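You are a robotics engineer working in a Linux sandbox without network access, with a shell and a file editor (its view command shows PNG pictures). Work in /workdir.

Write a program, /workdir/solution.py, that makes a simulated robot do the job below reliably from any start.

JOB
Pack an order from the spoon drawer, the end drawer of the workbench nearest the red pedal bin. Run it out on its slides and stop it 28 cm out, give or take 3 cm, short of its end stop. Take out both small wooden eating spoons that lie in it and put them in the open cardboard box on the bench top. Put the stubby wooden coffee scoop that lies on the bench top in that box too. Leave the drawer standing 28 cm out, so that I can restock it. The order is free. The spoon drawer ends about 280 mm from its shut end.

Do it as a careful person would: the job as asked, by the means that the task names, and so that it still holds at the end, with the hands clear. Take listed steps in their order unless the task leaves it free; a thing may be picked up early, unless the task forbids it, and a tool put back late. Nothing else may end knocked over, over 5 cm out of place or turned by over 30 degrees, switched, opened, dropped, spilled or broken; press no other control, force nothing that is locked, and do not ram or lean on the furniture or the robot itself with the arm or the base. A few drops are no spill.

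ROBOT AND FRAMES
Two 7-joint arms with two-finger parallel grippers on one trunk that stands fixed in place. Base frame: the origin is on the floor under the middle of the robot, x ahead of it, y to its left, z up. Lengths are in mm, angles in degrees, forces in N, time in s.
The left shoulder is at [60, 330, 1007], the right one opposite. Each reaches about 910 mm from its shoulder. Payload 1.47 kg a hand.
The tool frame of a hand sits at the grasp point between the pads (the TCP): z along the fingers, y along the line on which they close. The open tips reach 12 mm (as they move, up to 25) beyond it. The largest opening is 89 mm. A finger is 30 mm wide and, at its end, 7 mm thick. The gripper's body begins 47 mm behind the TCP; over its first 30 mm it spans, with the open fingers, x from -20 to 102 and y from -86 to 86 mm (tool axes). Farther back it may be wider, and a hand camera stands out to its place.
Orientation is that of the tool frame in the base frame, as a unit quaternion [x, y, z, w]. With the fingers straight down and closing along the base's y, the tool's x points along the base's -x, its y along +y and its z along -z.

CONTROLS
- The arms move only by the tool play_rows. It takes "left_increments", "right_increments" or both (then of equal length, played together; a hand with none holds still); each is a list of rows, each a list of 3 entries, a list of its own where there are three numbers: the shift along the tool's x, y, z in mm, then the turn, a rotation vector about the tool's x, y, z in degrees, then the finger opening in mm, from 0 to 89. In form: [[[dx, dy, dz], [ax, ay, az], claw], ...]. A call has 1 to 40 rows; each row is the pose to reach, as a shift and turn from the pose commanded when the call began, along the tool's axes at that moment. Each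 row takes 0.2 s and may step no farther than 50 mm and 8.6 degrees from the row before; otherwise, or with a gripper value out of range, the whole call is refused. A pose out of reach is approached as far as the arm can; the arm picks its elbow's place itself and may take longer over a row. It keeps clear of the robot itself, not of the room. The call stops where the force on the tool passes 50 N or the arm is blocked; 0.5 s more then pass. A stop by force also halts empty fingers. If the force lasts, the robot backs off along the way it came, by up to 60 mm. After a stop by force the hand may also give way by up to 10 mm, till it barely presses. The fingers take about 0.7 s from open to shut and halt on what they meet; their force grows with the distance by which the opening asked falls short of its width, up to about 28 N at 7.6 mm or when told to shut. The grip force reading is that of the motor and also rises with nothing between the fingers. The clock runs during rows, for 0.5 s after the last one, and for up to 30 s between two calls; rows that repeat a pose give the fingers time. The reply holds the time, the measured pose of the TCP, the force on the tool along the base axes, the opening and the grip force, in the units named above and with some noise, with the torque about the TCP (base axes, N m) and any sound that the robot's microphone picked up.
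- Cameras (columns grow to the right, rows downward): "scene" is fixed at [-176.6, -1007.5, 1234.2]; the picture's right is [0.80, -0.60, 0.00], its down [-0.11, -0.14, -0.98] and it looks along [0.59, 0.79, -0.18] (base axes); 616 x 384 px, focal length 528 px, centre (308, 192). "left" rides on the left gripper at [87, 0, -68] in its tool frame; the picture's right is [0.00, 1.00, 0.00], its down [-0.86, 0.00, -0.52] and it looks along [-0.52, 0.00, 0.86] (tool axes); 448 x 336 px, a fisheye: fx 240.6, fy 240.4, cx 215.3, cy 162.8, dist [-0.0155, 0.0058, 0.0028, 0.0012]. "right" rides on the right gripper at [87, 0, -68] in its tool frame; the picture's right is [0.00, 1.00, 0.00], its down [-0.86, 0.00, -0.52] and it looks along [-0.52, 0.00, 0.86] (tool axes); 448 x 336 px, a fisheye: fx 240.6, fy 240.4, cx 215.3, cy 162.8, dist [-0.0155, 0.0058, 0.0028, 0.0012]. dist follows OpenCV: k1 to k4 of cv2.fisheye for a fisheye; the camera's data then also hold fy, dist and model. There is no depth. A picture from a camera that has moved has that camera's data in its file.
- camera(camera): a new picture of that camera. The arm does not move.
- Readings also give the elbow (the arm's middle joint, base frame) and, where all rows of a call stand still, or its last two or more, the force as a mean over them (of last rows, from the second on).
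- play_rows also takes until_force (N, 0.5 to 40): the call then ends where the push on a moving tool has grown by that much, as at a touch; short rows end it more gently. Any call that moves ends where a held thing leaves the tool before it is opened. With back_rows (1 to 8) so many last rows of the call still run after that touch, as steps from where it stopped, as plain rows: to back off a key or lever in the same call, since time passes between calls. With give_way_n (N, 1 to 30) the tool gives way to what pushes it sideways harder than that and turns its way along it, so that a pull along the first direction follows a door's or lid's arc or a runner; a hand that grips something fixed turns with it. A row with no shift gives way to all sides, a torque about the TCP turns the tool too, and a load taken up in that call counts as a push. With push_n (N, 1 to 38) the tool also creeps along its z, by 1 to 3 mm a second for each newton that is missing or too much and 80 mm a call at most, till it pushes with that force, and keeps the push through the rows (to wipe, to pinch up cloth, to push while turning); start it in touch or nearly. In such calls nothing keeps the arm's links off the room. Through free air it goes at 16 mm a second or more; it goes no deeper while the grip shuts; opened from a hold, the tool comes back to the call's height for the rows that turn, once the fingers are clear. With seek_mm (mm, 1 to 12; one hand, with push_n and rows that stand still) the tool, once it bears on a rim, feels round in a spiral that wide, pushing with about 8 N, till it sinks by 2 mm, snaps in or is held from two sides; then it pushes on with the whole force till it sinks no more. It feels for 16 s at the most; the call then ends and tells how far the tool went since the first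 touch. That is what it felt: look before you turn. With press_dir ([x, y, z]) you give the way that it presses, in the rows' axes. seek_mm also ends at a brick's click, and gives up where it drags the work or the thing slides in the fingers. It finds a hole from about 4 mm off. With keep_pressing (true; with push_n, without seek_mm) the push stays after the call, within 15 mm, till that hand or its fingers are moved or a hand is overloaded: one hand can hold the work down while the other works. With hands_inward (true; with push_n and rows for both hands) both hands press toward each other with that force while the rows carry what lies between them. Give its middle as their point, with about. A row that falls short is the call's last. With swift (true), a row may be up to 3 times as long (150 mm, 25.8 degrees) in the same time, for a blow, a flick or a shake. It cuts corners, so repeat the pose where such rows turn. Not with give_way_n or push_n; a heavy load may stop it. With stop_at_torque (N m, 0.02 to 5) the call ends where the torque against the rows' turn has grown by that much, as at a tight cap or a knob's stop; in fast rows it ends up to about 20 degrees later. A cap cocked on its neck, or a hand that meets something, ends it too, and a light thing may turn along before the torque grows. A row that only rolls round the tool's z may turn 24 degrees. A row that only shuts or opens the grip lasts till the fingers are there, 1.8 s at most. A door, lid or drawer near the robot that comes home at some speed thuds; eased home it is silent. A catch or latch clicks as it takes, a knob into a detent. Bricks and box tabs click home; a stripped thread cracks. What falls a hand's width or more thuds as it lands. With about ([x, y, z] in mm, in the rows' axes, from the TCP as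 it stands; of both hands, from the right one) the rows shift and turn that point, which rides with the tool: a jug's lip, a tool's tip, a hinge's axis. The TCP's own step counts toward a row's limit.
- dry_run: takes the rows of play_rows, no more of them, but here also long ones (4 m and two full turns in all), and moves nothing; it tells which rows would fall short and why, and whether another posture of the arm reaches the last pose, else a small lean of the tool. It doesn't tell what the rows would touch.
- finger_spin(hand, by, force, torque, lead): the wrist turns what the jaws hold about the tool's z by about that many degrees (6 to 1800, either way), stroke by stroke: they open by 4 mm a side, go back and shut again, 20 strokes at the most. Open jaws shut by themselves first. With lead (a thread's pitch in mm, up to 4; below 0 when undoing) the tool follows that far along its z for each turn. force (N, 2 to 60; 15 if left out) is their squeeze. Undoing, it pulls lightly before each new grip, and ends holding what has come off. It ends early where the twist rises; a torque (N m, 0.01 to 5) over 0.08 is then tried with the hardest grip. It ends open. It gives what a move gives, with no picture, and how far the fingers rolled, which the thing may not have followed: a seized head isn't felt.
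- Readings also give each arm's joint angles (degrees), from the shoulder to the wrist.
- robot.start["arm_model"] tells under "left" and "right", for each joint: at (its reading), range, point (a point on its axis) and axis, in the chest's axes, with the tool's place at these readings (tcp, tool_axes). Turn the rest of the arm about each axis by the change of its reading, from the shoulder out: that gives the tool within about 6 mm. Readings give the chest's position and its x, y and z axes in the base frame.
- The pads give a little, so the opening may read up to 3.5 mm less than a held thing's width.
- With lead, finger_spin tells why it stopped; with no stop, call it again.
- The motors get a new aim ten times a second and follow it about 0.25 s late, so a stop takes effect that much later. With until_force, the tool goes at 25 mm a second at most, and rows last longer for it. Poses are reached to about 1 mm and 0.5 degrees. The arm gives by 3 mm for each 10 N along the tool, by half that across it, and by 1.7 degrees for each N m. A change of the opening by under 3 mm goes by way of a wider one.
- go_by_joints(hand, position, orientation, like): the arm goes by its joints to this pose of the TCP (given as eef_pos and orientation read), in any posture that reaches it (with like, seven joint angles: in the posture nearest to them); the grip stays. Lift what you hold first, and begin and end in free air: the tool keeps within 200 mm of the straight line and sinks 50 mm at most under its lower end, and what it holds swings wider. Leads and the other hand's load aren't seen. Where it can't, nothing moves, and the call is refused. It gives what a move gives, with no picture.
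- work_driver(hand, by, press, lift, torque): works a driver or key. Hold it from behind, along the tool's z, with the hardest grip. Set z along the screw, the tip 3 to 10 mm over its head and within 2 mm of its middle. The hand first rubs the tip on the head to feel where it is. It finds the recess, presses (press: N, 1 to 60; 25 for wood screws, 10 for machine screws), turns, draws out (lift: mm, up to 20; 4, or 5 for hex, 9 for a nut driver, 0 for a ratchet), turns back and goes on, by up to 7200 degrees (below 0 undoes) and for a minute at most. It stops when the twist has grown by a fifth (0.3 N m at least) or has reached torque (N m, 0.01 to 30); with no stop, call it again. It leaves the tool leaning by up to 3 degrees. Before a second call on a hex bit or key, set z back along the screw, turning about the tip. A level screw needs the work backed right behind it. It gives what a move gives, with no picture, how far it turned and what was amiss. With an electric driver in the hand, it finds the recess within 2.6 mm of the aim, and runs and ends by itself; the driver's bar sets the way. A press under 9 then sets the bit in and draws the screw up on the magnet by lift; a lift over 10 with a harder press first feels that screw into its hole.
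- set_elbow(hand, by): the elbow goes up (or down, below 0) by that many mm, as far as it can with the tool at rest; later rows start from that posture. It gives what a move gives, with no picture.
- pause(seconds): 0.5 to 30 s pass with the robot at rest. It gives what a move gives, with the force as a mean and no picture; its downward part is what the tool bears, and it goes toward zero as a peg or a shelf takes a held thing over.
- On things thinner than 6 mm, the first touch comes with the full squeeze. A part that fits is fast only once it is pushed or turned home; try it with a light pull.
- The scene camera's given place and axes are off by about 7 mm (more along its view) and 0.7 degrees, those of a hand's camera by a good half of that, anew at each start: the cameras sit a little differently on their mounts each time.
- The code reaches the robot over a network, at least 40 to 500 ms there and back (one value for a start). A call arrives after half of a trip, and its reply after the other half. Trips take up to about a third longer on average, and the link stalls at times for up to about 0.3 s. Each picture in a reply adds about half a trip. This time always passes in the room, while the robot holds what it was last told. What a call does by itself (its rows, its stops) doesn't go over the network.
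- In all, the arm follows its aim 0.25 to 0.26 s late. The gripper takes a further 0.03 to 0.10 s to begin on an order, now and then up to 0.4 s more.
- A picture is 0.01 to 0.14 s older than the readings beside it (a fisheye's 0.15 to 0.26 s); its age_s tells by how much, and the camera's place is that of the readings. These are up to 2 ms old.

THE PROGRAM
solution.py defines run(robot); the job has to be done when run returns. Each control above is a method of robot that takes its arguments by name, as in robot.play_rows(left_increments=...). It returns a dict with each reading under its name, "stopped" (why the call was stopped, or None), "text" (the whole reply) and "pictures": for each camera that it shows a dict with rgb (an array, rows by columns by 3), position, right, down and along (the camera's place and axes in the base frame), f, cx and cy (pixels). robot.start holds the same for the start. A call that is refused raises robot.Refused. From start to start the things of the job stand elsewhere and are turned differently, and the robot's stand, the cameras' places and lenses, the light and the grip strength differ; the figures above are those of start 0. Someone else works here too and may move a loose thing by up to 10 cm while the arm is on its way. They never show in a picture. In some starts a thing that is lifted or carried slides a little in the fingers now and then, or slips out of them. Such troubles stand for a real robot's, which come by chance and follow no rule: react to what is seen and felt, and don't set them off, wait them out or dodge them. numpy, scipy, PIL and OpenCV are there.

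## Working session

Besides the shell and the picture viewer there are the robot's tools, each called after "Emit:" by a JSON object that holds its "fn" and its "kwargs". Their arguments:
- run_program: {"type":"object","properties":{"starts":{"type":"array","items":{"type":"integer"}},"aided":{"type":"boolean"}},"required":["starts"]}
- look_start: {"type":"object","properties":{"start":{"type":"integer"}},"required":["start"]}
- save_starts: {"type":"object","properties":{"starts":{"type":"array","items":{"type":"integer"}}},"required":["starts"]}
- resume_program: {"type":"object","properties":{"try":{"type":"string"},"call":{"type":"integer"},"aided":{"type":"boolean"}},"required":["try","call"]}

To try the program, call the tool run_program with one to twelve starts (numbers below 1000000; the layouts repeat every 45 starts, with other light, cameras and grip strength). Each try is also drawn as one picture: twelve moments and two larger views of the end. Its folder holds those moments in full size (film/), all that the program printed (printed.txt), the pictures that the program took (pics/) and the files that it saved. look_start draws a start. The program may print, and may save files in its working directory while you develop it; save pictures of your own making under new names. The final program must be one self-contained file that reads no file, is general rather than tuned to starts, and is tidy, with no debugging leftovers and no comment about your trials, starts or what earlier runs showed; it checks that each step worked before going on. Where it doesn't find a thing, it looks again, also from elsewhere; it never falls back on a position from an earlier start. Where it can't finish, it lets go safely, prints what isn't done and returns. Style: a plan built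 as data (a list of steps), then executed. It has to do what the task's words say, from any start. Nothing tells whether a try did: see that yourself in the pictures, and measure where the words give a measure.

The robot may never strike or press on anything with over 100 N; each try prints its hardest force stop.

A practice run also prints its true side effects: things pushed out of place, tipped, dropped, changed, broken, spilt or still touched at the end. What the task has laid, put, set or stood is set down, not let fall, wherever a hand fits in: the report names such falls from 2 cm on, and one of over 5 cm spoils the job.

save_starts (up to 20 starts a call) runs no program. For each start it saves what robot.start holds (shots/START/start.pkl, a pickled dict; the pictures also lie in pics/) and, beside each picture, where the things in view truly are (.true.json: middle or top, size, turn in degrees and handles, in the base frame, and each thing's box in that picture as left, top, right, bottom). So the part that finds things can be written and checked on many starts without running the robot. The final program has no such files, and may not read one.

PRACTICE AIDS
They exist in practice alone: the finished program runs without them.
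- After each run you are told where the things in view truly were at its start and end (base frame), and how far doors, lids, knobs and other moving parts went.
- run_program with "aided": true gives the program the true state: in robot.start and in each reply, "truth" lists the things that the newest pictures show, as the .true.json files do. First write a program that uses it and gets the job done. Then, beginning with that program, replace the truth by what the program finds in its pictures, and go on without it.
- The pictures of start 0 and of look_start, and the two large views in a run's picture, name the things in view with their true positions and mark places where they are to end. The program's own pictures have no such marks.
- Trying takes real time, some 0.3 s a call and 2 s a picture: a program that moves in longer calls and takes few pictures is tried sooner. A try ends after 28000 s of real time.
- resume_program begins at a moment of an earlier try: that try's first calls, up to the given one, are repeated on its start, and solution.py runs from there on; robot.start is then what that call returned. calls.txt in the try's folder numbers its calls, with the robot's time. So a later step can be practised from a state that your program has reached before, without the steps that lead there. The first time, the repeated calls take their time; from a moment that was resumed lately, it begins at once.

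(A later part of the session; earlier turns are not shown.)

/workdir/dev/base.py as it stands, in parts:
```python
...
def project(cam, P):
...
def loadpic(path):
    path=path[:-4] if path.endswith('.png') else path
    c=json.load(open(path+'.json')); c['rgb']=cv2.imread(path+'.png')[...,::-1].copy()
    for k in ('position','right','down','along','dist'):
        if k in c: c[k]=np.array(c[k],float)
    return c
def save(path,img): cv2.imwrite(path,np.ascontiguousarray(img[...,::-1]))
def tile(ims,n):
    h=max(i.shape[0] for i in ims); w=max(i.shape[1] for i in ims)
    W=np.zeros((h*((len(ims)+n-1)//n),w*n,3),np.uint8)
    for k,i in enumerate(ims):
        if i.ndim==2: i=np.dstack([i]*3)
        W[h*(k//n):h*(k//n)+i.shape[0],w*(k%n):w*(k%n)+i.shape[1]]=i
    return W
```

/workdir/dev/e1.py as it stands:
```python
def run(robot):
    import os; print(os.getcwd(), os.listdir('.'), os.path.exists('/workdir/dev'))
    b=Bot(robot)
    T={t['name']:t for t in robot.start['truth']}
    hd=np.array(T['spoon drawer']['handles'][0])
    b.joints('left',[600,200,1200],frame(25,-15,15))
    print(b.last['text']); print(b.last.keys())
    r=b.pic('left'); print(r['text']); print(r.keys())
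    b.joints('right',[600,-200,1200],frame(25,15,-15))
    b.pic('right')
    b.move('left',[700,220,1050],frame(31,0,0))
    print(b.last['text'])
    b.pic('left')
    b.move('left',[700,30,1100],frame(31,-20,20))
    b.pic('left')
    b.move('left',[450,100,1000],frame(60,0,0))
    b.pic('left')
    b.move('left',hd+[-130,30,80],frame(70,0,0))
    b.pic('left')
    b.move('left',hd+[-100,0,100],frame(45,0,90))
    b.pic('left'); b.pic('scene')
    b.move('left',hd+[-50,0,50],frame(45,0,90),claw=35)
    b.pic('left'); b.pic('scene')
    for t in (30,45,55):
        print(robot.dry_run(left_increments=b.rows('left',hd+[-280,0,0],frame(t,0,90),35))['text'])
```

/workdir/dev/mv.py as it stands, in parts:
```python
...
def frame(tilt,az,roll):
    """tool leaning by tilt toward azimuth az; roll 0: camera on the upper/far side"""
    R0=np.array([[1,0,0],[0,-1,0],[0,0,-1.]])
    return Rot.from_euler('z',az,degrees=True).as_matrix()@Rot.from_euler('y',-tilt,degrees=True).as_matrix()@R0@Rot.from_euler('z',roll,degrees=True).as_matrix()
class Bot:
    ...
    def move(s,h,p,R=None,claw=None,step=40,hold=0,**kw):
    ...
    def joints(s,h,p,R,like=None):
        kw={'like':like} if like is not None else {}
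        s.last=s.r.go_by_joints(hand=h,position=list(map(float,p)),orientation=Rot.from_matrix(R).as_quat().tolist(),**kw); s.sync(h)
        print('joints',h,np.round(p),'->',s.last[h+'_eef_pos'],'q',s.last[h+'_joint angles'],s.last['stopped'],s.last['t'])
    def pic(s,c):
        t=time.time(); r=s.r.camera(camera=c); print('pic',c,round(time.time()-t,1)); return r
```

```bash
cd /workdir && cut -c1-220 runs/006_start5/printed.txt; cat > dev/show.py <<'E'
import sys; sys.path.insert(0,'/workdir/dev')
from base import *
import glob
fs=[f for f in sorted(glob.glob(sys.argv[1]+'/pics/*.png')) if '/000_' not in f]
if len(sys.argv)>2: fs=eval('fs['+sys.argv[2]+']')
print([f.split('/')[-1] for f in fs])
ims=[]
for f in fs:
    im=loadpic(f)['rgb']
    if im.shape[1]>448: im=cv2.resize(im,(448,279),interpolation=cv2.INTER_AREA)
    cv2.putText(im,f.split('/')[-1][:-4],(4,14),0,0.5,(255,0,0),1); ims.append(im)
save('/workdir/pics/t.png',tile(ims,4))
E
python3 dev/show.py runs/006_start5
```

```text
joints right [ 350 -400 1200] -> [349.7, -400.0, 1200.1] q [-40.2, -38.0, 12.9, 112.3, 12.9, 96.2, -26.9] None 3.1
joints left [ 450  100 1000] -> [450.1, 100.1, 999.7] q [-32.4, -64.6, 73.1, 149.4, 67.0, 26.5, -5.4] None 6.8
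move left [435.  28. 815.] -> [435.8, 23.6, 813.8] F [0.3, -0.5, -0.2] w 88.8 q [-54.2, -60.5, 124.1, 144.5, 57.0, -16.6, 34.1] None pics [] 2.4
pic left 2.5
move left [465.  -2. 835.] -> [463.8, 2.0, 836.7] F [-0.1, 0.0, 0.1] w 88.8 q [-60.8, -42.2, 109.3, 142.1, -0.7, -3.2, -25.9] None pics [] 2.3
pic left 1.3
move left [515.  -2. 785.] -> [514.7, -1.0, 784.3] F [0.2, 0.3, -0.5] w 29.8 q [-80.3, -49.0, 123.0, 132.9, -2.1, -9.0, -24.6] None pics [] 1.1
pic left 0.9
move left [559.  -2. 741.] -> [559.7, -4.0, 741.7] F [0.1, 0.4, -0.8] w 29.8 q [-92.2, -57.1, 129.8, 123.2, -3.1, -12.2, -23.4] None pics [] 2.0
pic left 1.1
pic scene 0.7
move left [560.  -4. 742.] -> [559.4, -4.0, 741.4] F [-0.6, 0.0, 0.2] w 9.2 q [-92.2, -57.1, 129.9, 123.2, -2.9, -12.2, -23.2] None pics [] 1.2
pic left 1.0
move left [539.  -4. 741.] -> [541.1, -3.9, 741.5] F [2.3, -2.5, -0.9] w 9.2 q [-88.5, -56.8, 128.7, 126.3, -1.9, -12.8, -22.2] None pics [] 1.4
move left [459.  -4. 741.] -> [459.4, -4.0, 741.4] F [1.1, -0.4, 0.2] w 9.2 q [-71.8, -55.6, 124.8, 138.1, 2.8, -12.7, -17.7] None pics [] 2.1
move left [359.  -4. 741.] -> [358.7, -3.8, 741.6] F [1.9, -2.7, -0.5] w 9.2 q [-49.5, -54.6, 121.3, 148.5, 9.0, -7.0, -10.8] None pics [] 2.8
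move left [279.  -4. 741.] -> [278.9, -3.6, 741.6] F [1.8, -5.7, 0.4] w 9.2 q [-33.6, -49.9, 114.0, 152.6, -22.1, 2.4, 23.1] None pics [] 2.7
pic left 2.1
pic scene 0.8
[{'name': 'spoon drawer', 'centre': [485.0, -2.0, 723.0], 'handles': [[285.0, -2.0, 735.0]], 'moves': 'slides', 'axis': [-1.0, 0.0, 0.0], 'now': 280.3, 'shut_open': [0.0, 330.0]}, {'name': 'order box', 'centre': [750.0, 
move left [279.  -4. 742.] -> [278.8, -3.7, 741.6] F [0.1, 0.3, -0.2] w 30.5 q [-33.5, -50.0, 114.0, 152.6, -21.7, 2.4, 22.8] None pics [] 1.3
move left [234.  -4. 787.] -> [234.1, -1.3, 786.0] F [-0.2, 0.3, -0.2] w 30.5 q [-14.8, -40.9, 102.0, 156.2, -21.3, 14.9, 21.3] None pics [] 0.9
move left [234.  -1. 936.] -> [232.5, -1.5, 937.7] F [0.1, 0.5, -0.7] w 88.8 q [22.8, -38.7, 58.7, 153.4, -18.1, 39.6, 1.1] None pics [] 1.0
joints left [375.  -2. 950.] -> [374.9, -2.2, 950.1] q [-17.8, -24.0, 66.5, 134.4, 10.4, 42.6, 42.5] None 44.3
move left [375.  -2. 950.] -> [374.8, -2.1, 950.1] F [0.5, -0.4, -0.3] w 88.8 q [-17.7, -24.2, 66.5, 134.6, 10.3, 42.4, 42.5] None pics [] 1.2
pic left 0.8
[{'name': 'spoon drawer', 'centre': [485.0, -2.0, 723.0], 'handles': [[285.0, -2.0, 735.0]], 'moves': 'slides', 'axis': [-1.0, 0.0, 0.0], 'now': 280.3, 'shut_open': [0.0, 330.0]}, {'name': 'finished eating spoon', 'centr
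move left [405.  -2. 850.] -> [405.9, -3.0, 853.5] F [0.1, 0.3, -0.1] w 88.8 q [-64.2, -15.9, 111.3, 134.2, 7.3, 30.0, 43.0] None pics [] 1.3
pic left 1.1
[{'name': 'spoon drawer', 'centre': [485.0, -2.0, 723.0], 'handles': [[285.0, -2.0, 735.0]], 'moves': 'slides', 'axis': [-1.0, 0.0, 0.0], 'now': 280.3, 'shut_open': [0.0, 330.0]}, {'name': 'finished eating spoon', 'centr
pic scene 0.8
['005_left.png', '008_left.png', '010_left.png', '013_left.png', '014_scene.png', '016_left.png', '023_left.png', '024_scene.png', '031_left.png', '034_left.png', '035_scene.png']
```

View /workdir/pics/t.png

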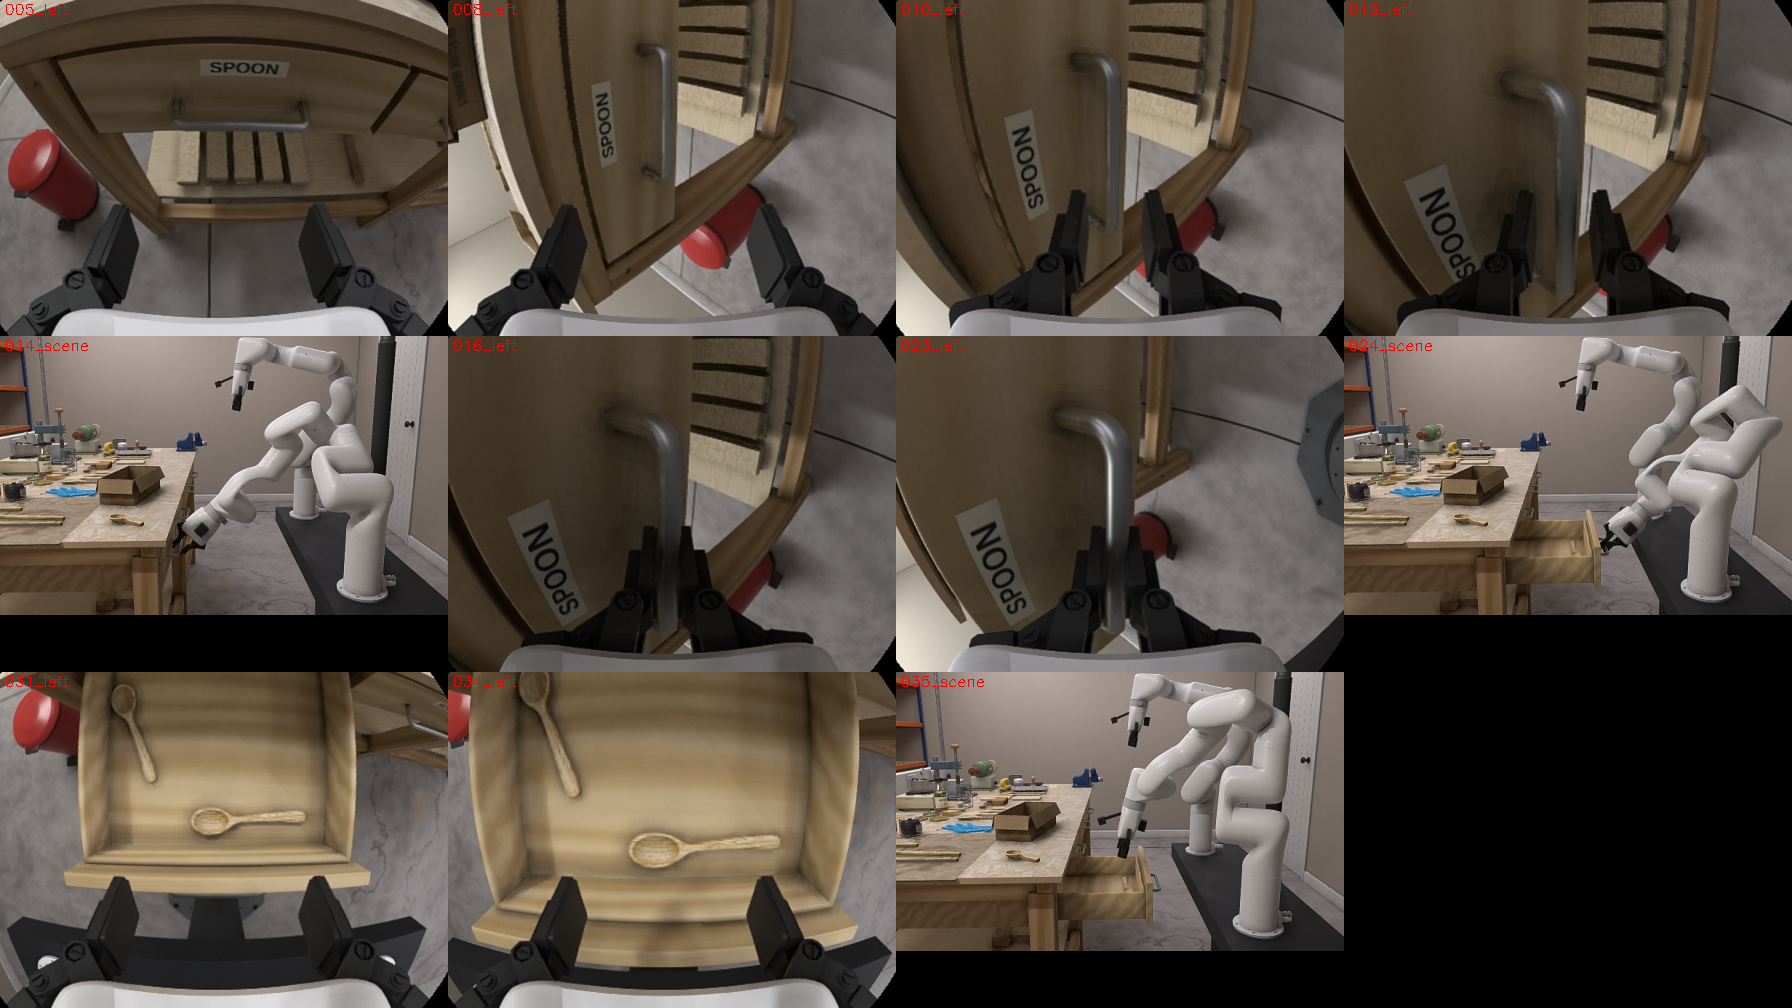

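```bash
cd /workdir && python3 - <<'E'
import pickle,numpy as np
for i in range(45):
    s=pickle.load(open(f'shots/{i}/start.pkl','rb')); c=s['pictures']['scene']
    p=c['position']+550*c['along']
    print(i,c['position'],round(c['f']),np.round(p),round(np.linalg.norm(p-[60,330*np.sign(p[1]),1007])), s['left_eef_pos'],s['right_eef_pos'],s['left_orientation']) if i<14 else 0
E
```

```text
0 [ -176.6 -1007.5  1234.2] 528 [ 148. -574. 1137.] 291 [332.5, 206.8, 1243.6] [291.0, -134.4, 1274.7] [0.0, 1.0, 0.0, 0.0]
1 [  89.5 -837.  1291. ] 526 [ 392. -403. 1141.] 365 [306.5, 93.4, 1253.8] [365.0, -141.0, 1233.4] [0.0, 1.0, 0.0, 0.0]
2 [  -3.1  660.5 1226.6] 472 [ 333.  246. 1094.] 298 [313.7, 65.6, 1276.3] [291.1, -261.9, 1185.4] [0.0, 1.0, 0.0, 0.0]
3 [ -78.1  722.4 1258.9] 496 [ 294.  344. 1115.] 258 [364.2, 143.5, 1239.4] [371.3, -124.6, 1213.2] [0.0, 1.0, 0.0, 0.0]
4 [ 484.9  960.2 1375.8] 528 [ 530.  444. 1191.] 518 [341.6, 191.2, 1249.9] [294.3, -126.5, 1266.0] [0.0, 1.0, 0.0, 0.0]
5 [ 434.2 1249.5 1240.1] 528 [ 427.  711. 1127.] 542 [301.4, 108.0, 1260.3] [336.0, -201.1, 1215.1] [0.0, 1.0, 0.0, 0.0]
6 [ 275.5  874.8 1294.8] 527 [ 366.  354. 1143.] 336 [361.2, 151.1, 1240.9] [331.4, -208.6, 1273.2] [0.0, 1.0, 0.0, 0.0]
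7 [ 562.4  940.7 1330.7] 528 [ 539.  417. 1165.] 512 [375.5, 111.5, 1182.3] [335.1, -202.1, 1215.4] [0.0, 1.0, 0.0, 0.0]
8 [ 162.9  967.  1302.4] 528 [ 398.  493. 1152.] 403 [334.9, 203.4, 1259.7] [366.9, -137.1, 1220.3] [0.0, 1.0, 0.0, 0.0]
9 [ 378.7 1007.7 1167.8] 528 [ 478.  473. 1083.] 448 [366.7, 137.5, 1187.4] [304.0, -100.6, 1263.5] [0.0, 1.0, 0.0, 0.0]
10 [ -72.6  877.1 1166.6] 501 [ 256.  444. 1085.] 240 [280.1, 155.8, 1287.7] [295.5, -123.8, 1274.4] [0.0, 1.0, 0.0, 0.0]
11 [  86.2 -829.5 1334. ] 506 [ 401. -416. 1154.] 381 [368.7, 132.2, 1204.1] [341.1, -192.1, 1200.9] [0.0, 1.0, 0.0, 0.0]
12 [ 343.2  844.4 1273.2] 528 [ 401.  315. 1135.] 364 [384.2, 75.0, 1215.6] [319.9, -225.4, 1211.1] [0.0, 1.0, 0.0, 0.0]
13 [ -97.8  772.1 1195.4] 493 [ 278.  385. 1088.] 239 [295.6, 123.2, 1275.4] [371.2, -125.0, 1242.4] [0.0, 1.0, 0.0, 0.0]
```

```bash
cd /workdir && cat > dev/e3.py <<'E'
def run(robot):
    b=Bot(robot)
    c=robot.start['pictures']['scene']
    al=np.array(c['along']); dn=np.array(c['down']); rt=np.array(c['right'])
    p=np.array(c['position'])+430*al+110*dn
    b.joints('right',[250,-600,1200],frame(0,0,0))
    out=[]
    for R in (np.stack([-rt,al*np.sign(np.cross(dn,-rt)@al),dn],1),np.stack([al,np.cross(dn,al),dn],1)):
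        R=Rot.from_matrix(R).as_matrix()
        b.joints('left',p,R)
        for w in (89,40,12):
            b.move('left',b.cmd['left'][0],claw=w,hold=6)
            out.append((b.last,b.pic('scene')['pictures']['scene']))
    pickle.dump(out,open('hand.pkl','wb'))
E
cat dev/mv.py dev/e3.py > solution.py
```

```text
(no output)
```

Emit:
{"fn": "run_program", "kwargs": {"starts": [7]}}

```text
start 7: the program ran to its end; ended at 24 s after 15 calls; force stops 0; side effects: none; picture: runs/007_start7/film.png
truly, at the start (base frame, mm): spoon drawer middle [866.0, -2.0, 723.0], slid to 0.0 (shut 0.0, open 330.0); order box middle [828.0, -108.0, 925.0], turned -121.0 degrees; finished coffee scoop middle [757.0, 222.0, 890.0], turned -127.0 degrees
truly, at the end (base frame, mm): spoon drawer middle [866.0, -2.0, 723.0], slid to 0.0 (shut 0.0, open 330.0); order box middle [828.0, -108.0, 925.0], turned -121.0 degrees; finished coffee scoop middle [757.0, 222.0, 890.0], turned -127.0 degrees
truly, parts that move: spoon drawer slides from 0 (shut) to 330 (open) mm: 0 at the start, 0 to 0 on the way, 0 at the end
joints right [ 250 -600 1200] -> [249.4, -600.0, 1199.8] q [-22.7, -25.0, -21.4, 100.0, -9.3, 103.4, -44.1] None 2.6
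joints left [ 546.  564. 1096.] -> [545.6, 564.6, 1097.0] q [-4.4, 6.4, -15.7, 91.3, -14.9, 76.3, -19.7] None 5.8
move left [ 546.  565. 1097.] -> [545.8, 564.0, 1096.4] F [0.1, 0.2, -0.2] w 88.8 q [-4.3, 6.3, -15.7, 91.5, -15.1, 76.2, -19.6] None pics [] 1.2
pic scene 0.5
move left [ 546.  564. 1096.] -> [545.8, 564.0, 1096.4] F [-0.4, -0.5, 0.3] w 40.2 q [-4.3, 6.3, -15.7, 91.5, -15.1, 76.2, -19.6] None pics [] 1.2
pic scene 0.5
move left [ 546.  564. 1096.] -> [545.8, 564.0, 1096.4] F [-0.3, -0.4, 0.0] w 12.3 q [-4.3, 6.3, -15.7, 91.5, -15.1, 76.2, -19.6] None pics [] 1.2
pic scene 0.5
joints left [ 546.  564. 1096.] -> [545.8, 564.3, 1097.0] q [-26.5, 6.3, 8.2, 91.2, -17.9, 76.9, -107.6] None 15.5
move left [ 546.  564. 1097.] -> [545.8, 564.3, 1096.9] F [0.0, 0.2, 0.0] w 88.8 q [-26.4, 6.3, 8.2, 91.2, -17.8, 77.0, -107.6] None pics [] 1.2
pic scene 0.7
move left [ 546.  564. 1097.] -> [545.8, 564.3, 1096.9] F [-0.3, -0.4, -0.1] w 40.1 q [-26.4, 6.3, 8.2, 91.2, -17.8, 77.0, -107.6] None pics [] 1.2
pic scene 0.5
move left [ 546.  564. 1097.] -> [545.8, 564.3, 1096.9] F [0.0, -0.2, 0.6] w 11.8 q [-26.4, 6.3, 8.2, 91.2, -17.8, 77.0, -107.6] None pics [] 1.2
pic scene 0.5
```

```bash
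cd /workdir && python3 - <<'E'
import sys; sys.path.insert(0,'dev')
from base import *
out=pickle.load(open('runs/007_start7/hand.pkl','rb'))
ims=[]
for k,(r,c) in enumerate(out):
    p=np.array(r['left_eef_pos']); R=Rot.from_quat(r['left_orientation']).as_matrix()
    res=0.45
    zs=np.arange(-260,40,res); a=np.arange(-130,130,res)
    Z,A=np.meshgrid(zs,a,indexing='ij')
    ax=R[:,0] if k<3 else R[:,1]
    uv=project(c,p+A[...,None]*ax+Z[...,None]*R[:,2]).astype(np.float32)
    im=cv2.remap(c['rgb'],uv[...,0],uv[...,1],cv2.INTER_CUBIC)
    im=(255*(im/255.)**.6).astype(np.uint8)
    for z in range(-260,40,20):
        rr=int((z+260)/res); cv2.putText(im,str(z),(0,rr+4),0,.35,(255,0,0))
        for x in range(-120,130,10):
            cv2.circle(im,(int((x+130)/res),rr),1,(255,0,0) if x%50==0 else (0,255,0),-1)
    ims.append(im)
save('pics/t.png',tile(ims,3))
E
```

```text
(no output)
```

View /workdir/pics/t.png

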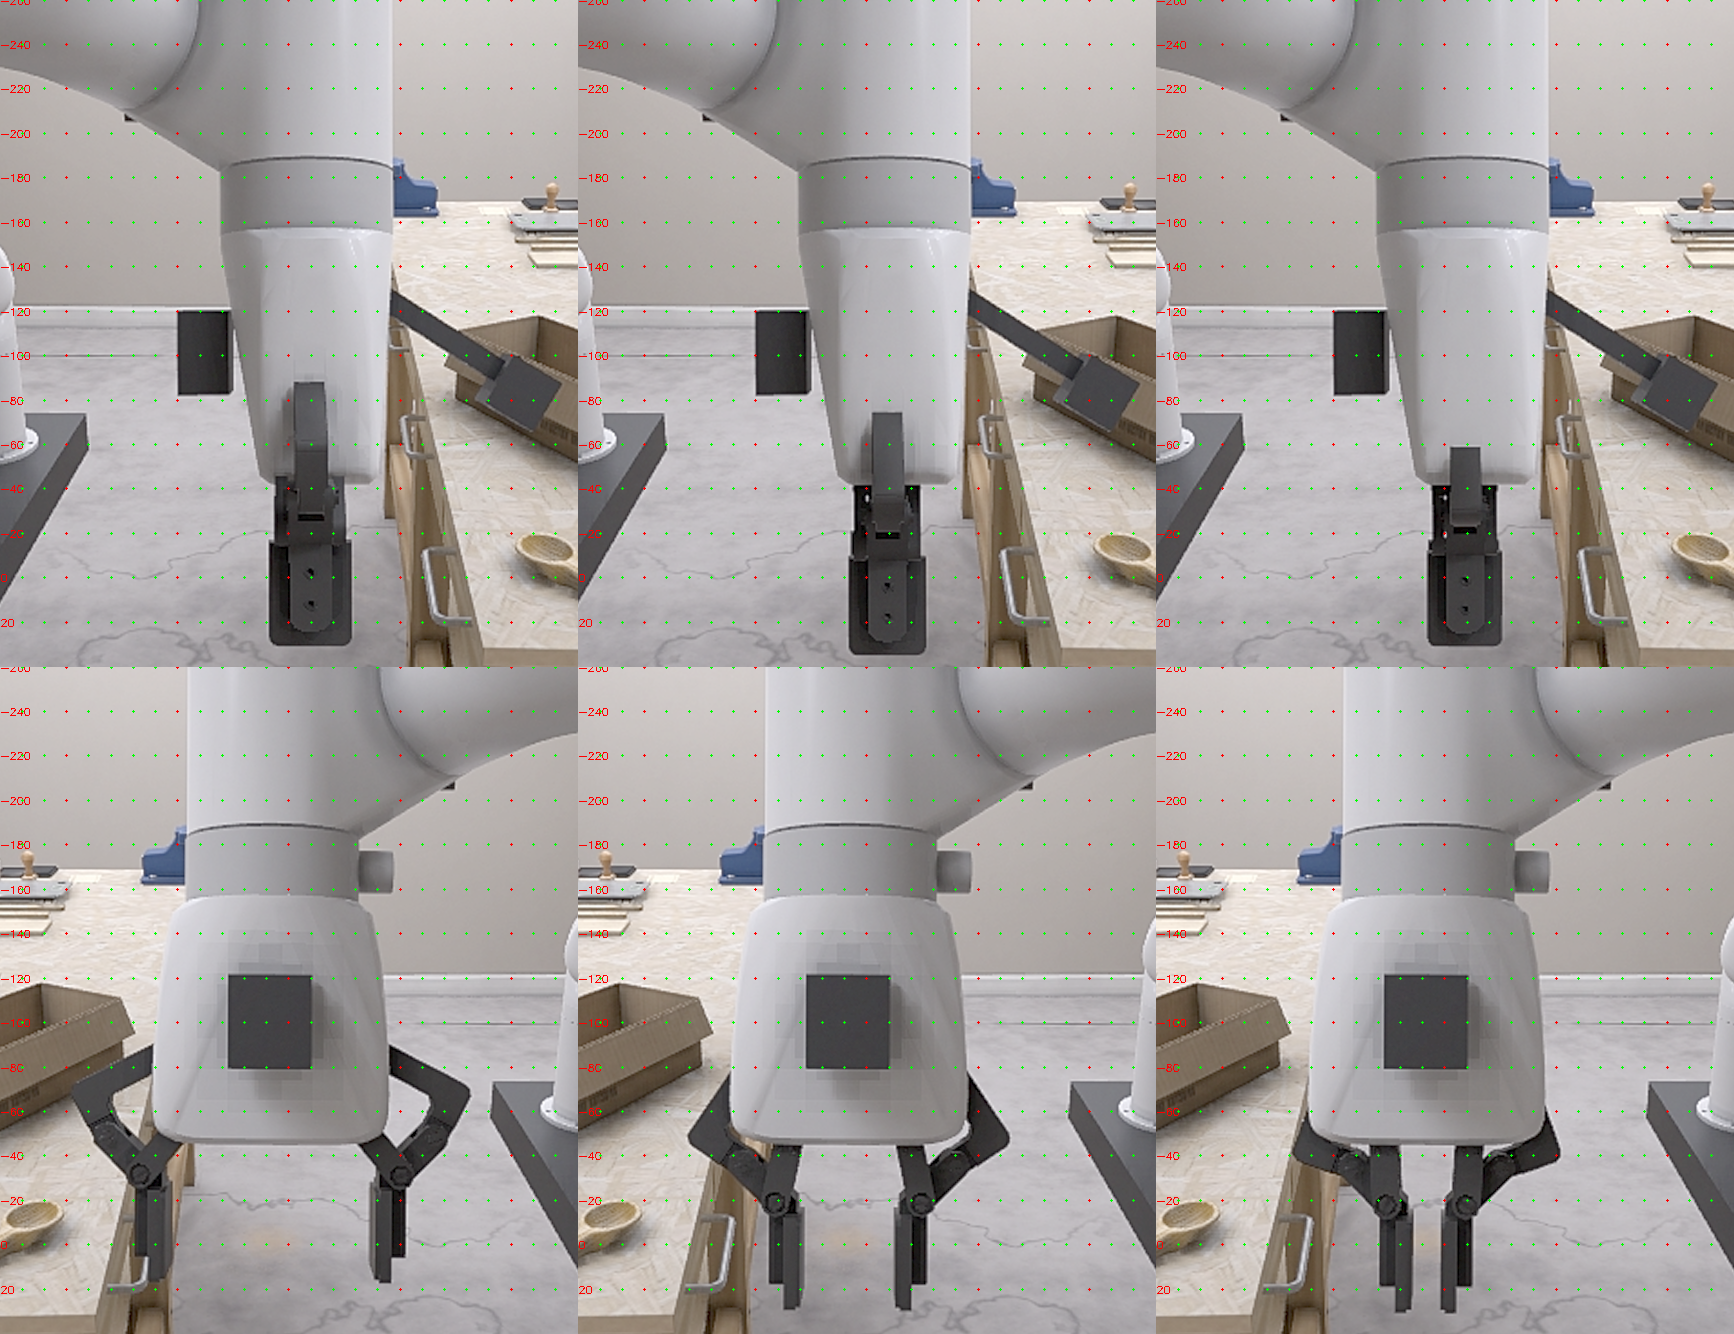

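```bash
cd /workdir && cat > dev/mv2.py <<'E'
import numpy as np, time, pickle
from scipy.spatial.transform import Rotation as Rot
UP=np.array([0,0,1.]); FINGERS_DOWN=np.diag([1.,-1,-1])
SHOULDER={'left':np.array([60,330,1007.]),'right':np.array([60,-330,1007.])}
def turn(axis,deg): return Rot.from_rotvec(np.multiply.outer(np.radians(deg),axis)).as_matrix()
def wrap(a): return (a+180)%360-180
def attitude(lean,yaw):
    return Rot.from_rotvec([lean[1],-lean[0],0],degrees=True).as_matrix()@turn(UP,yaw)@FINGERS_DOWN
def lean_yaw(R):
    z=R[:,2]; n=np.hypot(z[0],z[1]); lean=z[:2]/max(n,1e-9)*np.degrees(np.arctan2(n,-z[2]))
    x=attitude(lean,0)
    return lean,np.degrees(np.arctan2(-R[:,0]@x[:,1],R[:,0]@x[:,0]))
def bearing(h,p): d=p-SHOULDER[h]; return np.degrees(np.arctan2(d[1],d[0]))
def view_pose(target,dist,lean,yaw):
    R=attitude(lean,yaw); a=np.radians(20)
    cam=np.asarray(target,float)-dist*(R@[-np.sin(a),0,np.cos(a)])
    return cam-R@[87,0,-68],R
class Bot:
    def __init__(s,robot):
        s.r=robot; s.last=robot.start; s.claw={'left':89.,'right':89.}; s.log=[]
    def pose(s,h): return np.array(s.last[h+'_eef_pos'],float),Rot.from_quat(s.last[h+'_orientation']).as_matrix()
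    def rows(s,h,p,R,claw,step):
        p0,R0=s.pose(h); l0,y0=lean_yaw(R0); l1,y1=lean_yaw(R)
        y1=y0+wrap(y1-bearing(h,p))-wrap(y0-bearing(h,p0))+bearing(h,p)-bearing(h,p0)
        ang=np.hypot(np.linalg.norm(l1-l0),y1-y0)
        n=int(np.ceil(1.5*max(np.linalg.norm(p-p0)/step,ang/7.5)+.01)); n=min(n,37)
        out=[]
        for t in np.arange(1,n+1)/n:
            t=t*t*(3-2*t)
            Rt=attitude(l0+t*(l1-l0),y0+t*(y1-y0))
            out.append([(R0.T@(p-p0)*t).tolist(),Rot.from_matrix(R0.T@Rt).as_rotvec(degrees=True).tolist(),claw])
        return out
    def move(s,h,p,R=None,claw=None,step=45,hold=2,**kw):
        p=np.asarray(p,float)
        if R is None: R=s.pose(h)[1]
        if claw is None: claw=s.claw[h]
        rows=s.rows(h,p,R,claw,step); rows+= [rows[-1]]*hold
        s.last=s.r.play_rows(**{h+'_increments':rows},**kw); s.claw[h]=claw
        e=[np.linalg.norm(s.pose(h)[0]-p)]; st=s.last['stopped']
        while not st and e[-1]>1.5 and len(e)<3:
            s.last=s.r.pause(seconds=0.5); e.append(np.linalg.norm(s.pose(h)[0]-p))
        print('move',h,np.round(p),len(rows),'err',np.round(e,1),'F',s.last[h+'_ft_force'],'w',s.last[h+'_grip_width'],'q',np.round(s.last[h+'_joint angles']),st)
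        return st
    def joints(s,h,p,R):
        sg=1 if h=='left' else -1; b=bearing(h,p)
        like=[-sg*b,0,0,90,0,60,sg*wrap(lean_yaw(R)[1]-b)]
        s.last=s.r.go_by_joints(hand=h,position=list(map(float,p)),orientation=Rot.from_matrix(R).as_quat().tolist(),like=list(map(float,like)))
        print('joints',h,np.round(p),'->',s.last[h+'_eef_pos'],'q',s.last[h+'_joint angles'],s.last['stopped'],s.last['t'])
    def pic(s,c,tag):
        r=s.r.camera(camera=c); s.log.append((tag,c,r['pictures'][c],r.get('truth'),s.last)); return r
E
cat > dev/e4.py <<'E'
def run(robot):
    b=Bot(robot)
    T={t['name']:t for t in robot.start['truth']}
    hd=np.array(T['spoon drawer']['handles'][0]); box=np.array(T['order box']['centre']); 
    edge=hd[0]+10
    b.joints('right',np.array([300,-480,1250.]),attitude([0,0],0))
    b.joints('left',*view_pose([740,60,880],500,[38,-5],0)); b.last=robot.pause(seconds=.5)
    T.update({t['name']:t for t in b.pic('left','survey')['truth']})
    sc=np.array(T['finished coffee scoop']['centre'])
    for h,y in (('left',hd[1]+130),('right',-200)):
        for lean,yaw in (([25,0],-75),([40,0],0),([25,0],75)) if h=='left' else (([25,0],75),([40,0],0),([25,0],-75)):
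            b.move(h,*view_pose([edge+130,y,880],330,lean,yaw)); b.pic(h,'cal')
        if h=='left':
            b.move(h,*view_pose([sc[0],sc[1],880],240,[40,-5],0)); b.pic(h,'scoop')
        b.move(h,*view_pose([box[0],box[1],930],300,[40,-15 if h=='left' else 10],0)); b.pic(h,'box')
        b.move(h,[300,480 if h=='left' else -480,1250],attitude([0,0],0))
    h='left'
    b.move(h,hd+[-200,60,300],attitude([40,0],-45))
    b.move(h,hd+[-150,0,70],attitude([55,0],-90)); b.pic(h,'handle')
    b.move(h,hd+[-70,0,110],attitude([40,0],-90),claw=50); b.pic(h,'handle')
    b.move(h,hd+[-50,0,50],attitude([45,0],-90),claw=30)
    b.move(h,hd+[-7,0,7],step=10,until_force=6)
    b.move(h,b.pose(h)[0],claw=0,hold=3)
    b.move(h,b.pose(h)[0]+[-280,0,0],step=15)
    b.move(h,b.pose(h)[0],claw=30,hold=3)
    b.move(h,b.pose(h)[0]+[-35,0,35],step=15)
    b.move(h,b.pose(h)[0]+[20,0,170],attitude([30,0],-45),claw=89)
    b.move(h,*view_pose([edge-110,hd[1],700],330,[36,0],0)); b.pic(h,'drawer')
    b.move(h,*view_pose([edge-60,hd[1]+60,700],270,[50,0],0)); b.pic(h,'drawer')
    b.move(h,*view_pose([edge-150,hd[1]-40,700],300,[20,0],0)); b.pic(h,'drawer')
    b.move(h,b.pose(h)[0]+[0,0,120]); b.pic(h,'drawer')
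    pickle.dump(b.log,open('log.pkl','wb'))
E
cat dev/mv2.py dev/e4.py > solution.py
```

```text
(no output)
```

Emit:
{"fn": "run_program", "kwargs": {"starts": [9,15], "aided": true}}

```text
start 9: the program ran to its end; ended at 127 s after 59 calls; force stops 0; side effects: none; picture: runs/008_start9/film.png
truly, at the start (base frame, mm): spoon drawer middle [766.0, 48.0, 723.0], slid to 0.0 (shut 0.0, open 330.0); order box middle [695.0, -90.0, 925.0], turned -21.0 degrees; finished coffee scoop middle [738.0, 236.0, 890.0], turned 141.0 degrees
truly, at the end (base frame, mm): spoon drawer middle [487.0, 48.0, 723.0], slid to 278.6 (shut 0.0, open 330.0); finished eating spoon middle [557.0, 123.0, 704.0], turned 20.0 degrees; order box middle [695.0, -90.0, 925.0], turned -21.0 degrees; finished eating spoon middle [559.0, -57.0, 704.0], turned -38.0 degrees; finished coffee scoop middle [738.0, 236.0, 890.0], turned 141.0 degrees
truly, parts that move: spoon drawer slides from 0 (shut) to 330 (open) mm: 0 at the start, 0 to 278.6 on the way, 278.6 at the end; scoop drawer slides from 0 (shut) to 330 (open) mm: 0 at the start, 0 to 0 on the way, 0 at the end
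e
move left [633. 248. 997.] 18 err [1.7 1.7 1.7] F [-0.4, -0.2, -1.2] w 88.8 q [  8.  -0.  -0. 131.  -3.   9.  11.] None
move left [ 571.  -38. 1097.] 13 err [1.2] F [-0.4, 0.2, 0.5] w 88.8 q [ 20.   3.  18. 110. -27.  29.  57.] None
move left [ 300.  480. 1250.] 23 err [3.2 3.2 3.2] F [0.1, 0.1, -0.4] w 88.8 q [ 12. -30. -24.  92. -13. 114. -15.] None
move right [ 609. -175. 1102.] 18 err [0.8] F [0.1, -1.8, 0.4] w 88.7 q [ -6.  -0.  24. 104.  -9.  54. -52.] None
move right [ 569. -200. 1082.] 18 err [1.3] F [-0.2, 0.4, -0.2] w 88.7 q [-16. -18.  30. 132.  -2.  26.  18.] None
move right [ 609. -225. 1102.] 18 err [1.1] F [-0.8, 0.5, 0.6] w 88.7 q [-29.  -4.  40. 108.  -3.  51.  88.] None
move right [ 570. -125. 1101.] 18 err [1.4] F [-0.2, 0.1, 0.1] w 88.7 q [-12. -15.  33. 126.   5.  26.  20.] None
move right [ 300. -480. 1250.] 18 err [1.2] F [-0.4, -0.1, 0.3] w 88.7 q [-15. -27. -10.  93.  -5. 113. -26.] None
move left [ 365.  108. 1035.] 17 err [0.9] F [-0.1, -0.2, 0.3] w 88.8 q [ 22. -45.  23. 154. -16.  39.   8.] None
move left [415.  48. 805.] 12 err [1.1] F [-0.1, -0.5, 0.0] w 88.8 q [-47. -68.  97. 152. -49. -19.  37.] None
move left [495.  48. 845.] 6 err [1.2] F [0.2, 1.1, 0.5] w 49.8 q [-80. -23. 112. 137. -63.   3.  12.] None
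move left [515.  48. 785.] 5 err [1.2] F [0.0, -0.8, 0.2] w 30.2 q [-79. -58. 106. 133. -58. -22.  28.] None
move left [558.  48. 742.] 12 err [1.6 1.7 1.7] F [0.4, 1.1, 0.9] w 30.2 q [-89. -67. 112. 124. -52. -26.  27.] None
move left [559.  47. 741.] 4 err [0.6] F [1.8, 0.0, 1.4] w 9.6 q [-89. -67. 112. 124. -52. -26.  27.] None
move left [279.  47. 741.] 31 err [1.9 1.8 1.7] F [2.7, -2.7, 1.1] w 9.6 q [-31. -51. 108. 160. -40.  -4.  38.] None
move left [281.  48. 741.] 4 err [0.9] F [0.1, 0.2, -0.4] w 30.5 q [-31. -51. 108. 160. -40.  -4.  38.] None
move left [246.  48. 776.] 7 err [2.1 2.  2. ] F [-0.3, -0.9, 0.8] w 30.5 q [-14. -38.  96. 163. -43.  10.  38.] None
move left [264.  49. 945.] 12 err [1.4] F [-0.6, -0.1, 0.0] w 88.9 q [ 33. -38.  34. 157.  -9.  43.  24.] None
move left [344.  48. 911.] 12 err [1.1] F [0.9, -0.1, 0.6] w 88.9 q [  2. -32.  54. 158. -11.  22.  66.] None
move left [376. 108. 823.] 6 err [1.3] F [0.2, 0.2, -0.2] w 88.9 q [-37. -59.  86. 165. -51. -20. 117.] None
move left [367.   8. 906.] 8 err [1.6 1.5] F [0.0, 0.2, 0.8] w 88.9 q [ 12.  -9.  39. 140. -17.  35.  64.] None
move left [ 367.    8. 1025.] 7 err [2.4 2.2 2.2] F [-0.3, 0.4, 0.3] w 88.9 q [ 16. -20.  33. 128.  -6.  55.  52.] None

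start 15: the program ran to its end; ended at 109 s after 56 calls; force stops 0; side effects: none; picture: runs/008_start15/film.png
truly, at the start (base frame, mm): spoon drawer middle [866.0, -52.0, 723.0], slid to 0.0 (shut 0.0, open 330.0); order box middle [775.0, -291.0, 925.0], turned -91.0 degrees; finished coffee scoop middle [894.0, 46.0, 890.0], turned 148.0 degrees
truly, at the end (base frame, mm): spoon drawer middle [587.0, -52.0, 723.0], slid to 279.1 (shut 0.0, open 330.0); finished eating spoon middle [702.0, 63.0, 704.0], turned -4.0 degrees; order box middle [775.0, -291.0, 925.0], turned -91.0 degrees; finished eating spoon middle [711.0, -99.0, 704.0], turned -138.0 degrees; finished coffee scoop middle [894.0, 46.0, 890.0], turned 148.0 degrees
truly, parts that move: spoon drawer slides from 0 (shut) to 330 (open) mm: 0 at the start, 0 to 279.1 on the way, 279.1 at the end
 None
move left [789.  58. 997.] 18 err [0.9] F [-0.4, 0.2, 0.4] w 88.8 q [ 21.  38.   2.  76. -21.  29.  37.] None
move left [ 651. -239. 1097.] 14 err [1.2] F [1.0, 0.3, 0.8] w 88.8 q [ 48.  59.  -0.  23. -21.  60.  52.] None
move left [ 300.  480. 1250.] 30 err [4.5 4.5 4.5] F [-0.7, 0.6, 0.6] w 88.8 q [ 19. -32. -27.  93. -15. 116. -11.] None
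move right [ 709. -175. 1102.] 20 err [2.2 2.1 2.1] F [0.8, -0.5, 0.2] w 88.6 q [ -2.  21.  22.  78. -17.  60. -52.] None
move right [ 669. -200. 1082.] 18 err [1.2] F [-0.3, 0.0, 0.5] w 88.6 q [  1.   3.  13. 112. -21.  28.  28.] None
move right [ 709. -225. 1102.] 18 err [0.7] F [-0.3, 0.1, -0.1] w 88.6 q [ 4. 17.  7. 82. -8. 56. 89.] None
move right [ 650. -326. 1101.] 18 err [0.5] F [0.2, 0.0, -0.1] w 88.6 q [ -7.  -5.   6. 117.  22.  29. -16.] None
move right [ 300. -480. 1250.] 16 err [4. 4. 4.] F [-0.2, -0.9, 1.3] w 88.6 q [-21. -26.  -7.  93.  -3. 112. -28.] None
move left [ 465.    8. 1035.] 21 err [2.8 2.8 2.8] F [-0.6, 0.0, 0.9] w 88.8 q [ 25. -10.  20. 128. -40.  39.  28.] None
move left [515. -52. 805.] 12 err [1.] F [0.1, -0.6, 1.4] w 88.8 q [  34.   30.   17.  119. -106.   46.   47.] None
move left [595. -52. 845.] 6 err [1.2] F [-0.2, 0.2, 0.8] w 50.1 q [ 22.  33.  20. 104. -77.  34.  10.] None
move left [615. -52. 785.] 5 err [0.8] F [0.1, 0.0, 0.5] w 30.1 q [ 27.  42.  14.  99. -93.  32.  25.] None
move left [658. -52. 742.] 12 err [0.9] F [0.1, -0.6, 0.2] w 30.1 q [ 26.  52.  12.  88. -94.  30.  23.] None
move left [658. -52. 743.] 4 err [0.2] F [-1.1, 0.0, 0.8] w 9.7 q [ 26.  52.  12.  88. -94.  30.  23.] None
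move left [378. -52. 743.] 31 err [1.1] F [2.8, 0.0, 2.5] w 9.7 q [ 42.  28.  20. 130. -98.  46.  55.] None
move left [379. -52. 743.] 4 err [0.1] F [-0.6, 0.2, 0.2] w 29.5 q [ 42.  28.  20. 130. -98.  46.  55.] None
move left [344. -52. 778.] 7 err [1.6 1.6 1.6] F [0.2, -0.2, 0.0] w 29.5 q [ 43.  21.  24. 134. -90.  47.  52.] None
move left [364. -53. 946.] 12 err [1.6 1.6 1.7] F [-0.2, -0.2, 0.3] w 88.7 q [ 35.  -4.  25. 131. -36.  43.  40.] None
move left [444. -52. 911.] 12 err [1.4] F [0.8, 0.3, -0.4] w 88.7 q [ 32.   8.  20. 126. -57.  37.  96.] None
move left [476.   8. 823.] 6 err [1.2] F [0.9, 0.4, -0.3] w 88.7 q [  33.   16.   13.  132. -102.   37.  136.] None
move left [467. -92. 906.] 8 err [1.] F [-0.7, 0.0, 0.1] w 88.7 q [ 27.  20.  26. 108. -34.  46.  73.] None
move left [ 466.  -92. 1025.] 7 err [0.9] F [-0.8, -0.5, -0.1] w 88.7 q [ 26.  13.  29.  98. -25.  61.  64.] None
```

```bash
cd /workdir && python3 dev/show.py runs/008_start15
```

```text
['005_left.png', '008_left.png', '010_left.png', '013_left.png', '015_left.png', '018_left.png', '027_right.png', '030_right.png', '032_right.png', '035_right.png', '045_left.png', '048_left.png', '065_left.png', '068_left.png', '070_left.png', '072_left.png']
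```

View /workdir/pics/t.png

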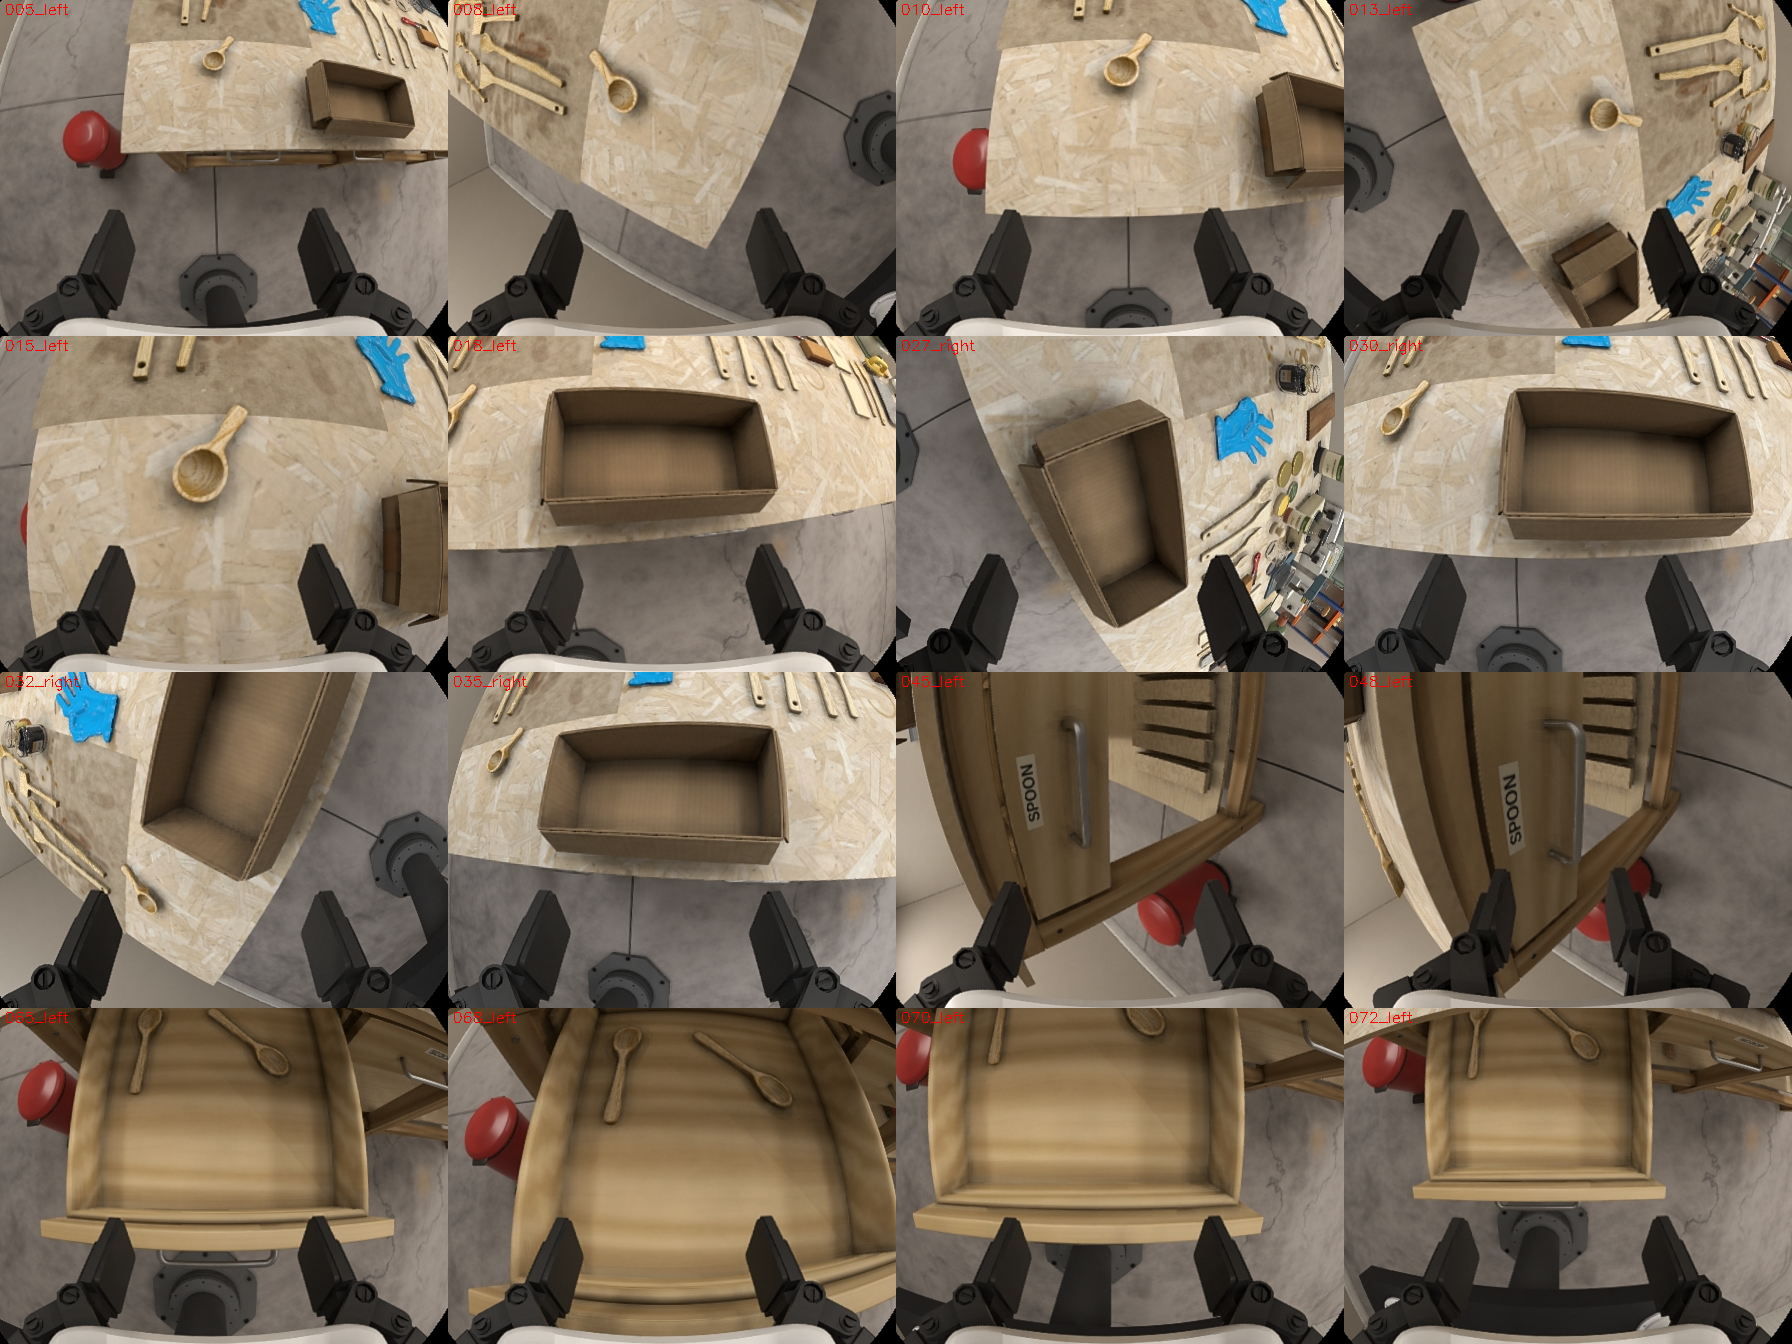

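```bash
cd /workdir && python3 - <<'E'
s=open('dev/e4.py').read()
a=s.index("    b.move(h,*view_pose([edge-110"); b=s.index("    pickle.dump")
s=s[:a]+"""    b.move(h,*view_pose([edge-120,hd[1],700],340,[32,0],0)); b.pic(h,'drawer')
    b.move(h,*view_pose([edge-10,hd[1]+60,700],300,[46,0],0)); b.pic(h,'drawer')
    b.move(h,*view_pose([edge-10,hd[1]-60,700],300,[46,0],0)); b.pic(h,'drawer')
"""+s[b:]
s=s.replace("def run(robot):","def run(robot):\n    import sys; sys.stdout=open('out.txt','w')")
s=s.replace("        b.move(h,*view_pose([box[0],box[1],930],300,[40,-15 if h=='left' else 10],0)); b.pic(h,'box')","        if h=='right' or box[1]>-150: b.move(h,*view_pose([box[0],box[1],930],300,[40,-15 if h=='left' else 10],0)); b.pic(h,'box')")
s+="    sys.stdout.flush()\n"
open('dev/e4.py','w').write(s)
s=open('dev/mv2.py').read().replace("e[-1]>1.5 and len(e)<3","e[-1]>5 and len(e)<3")
open('dev/mv2.py','w').write(s)
E
cat dev/mv2.py dev/e4.py > solution.py
```

```text
(no output)
```

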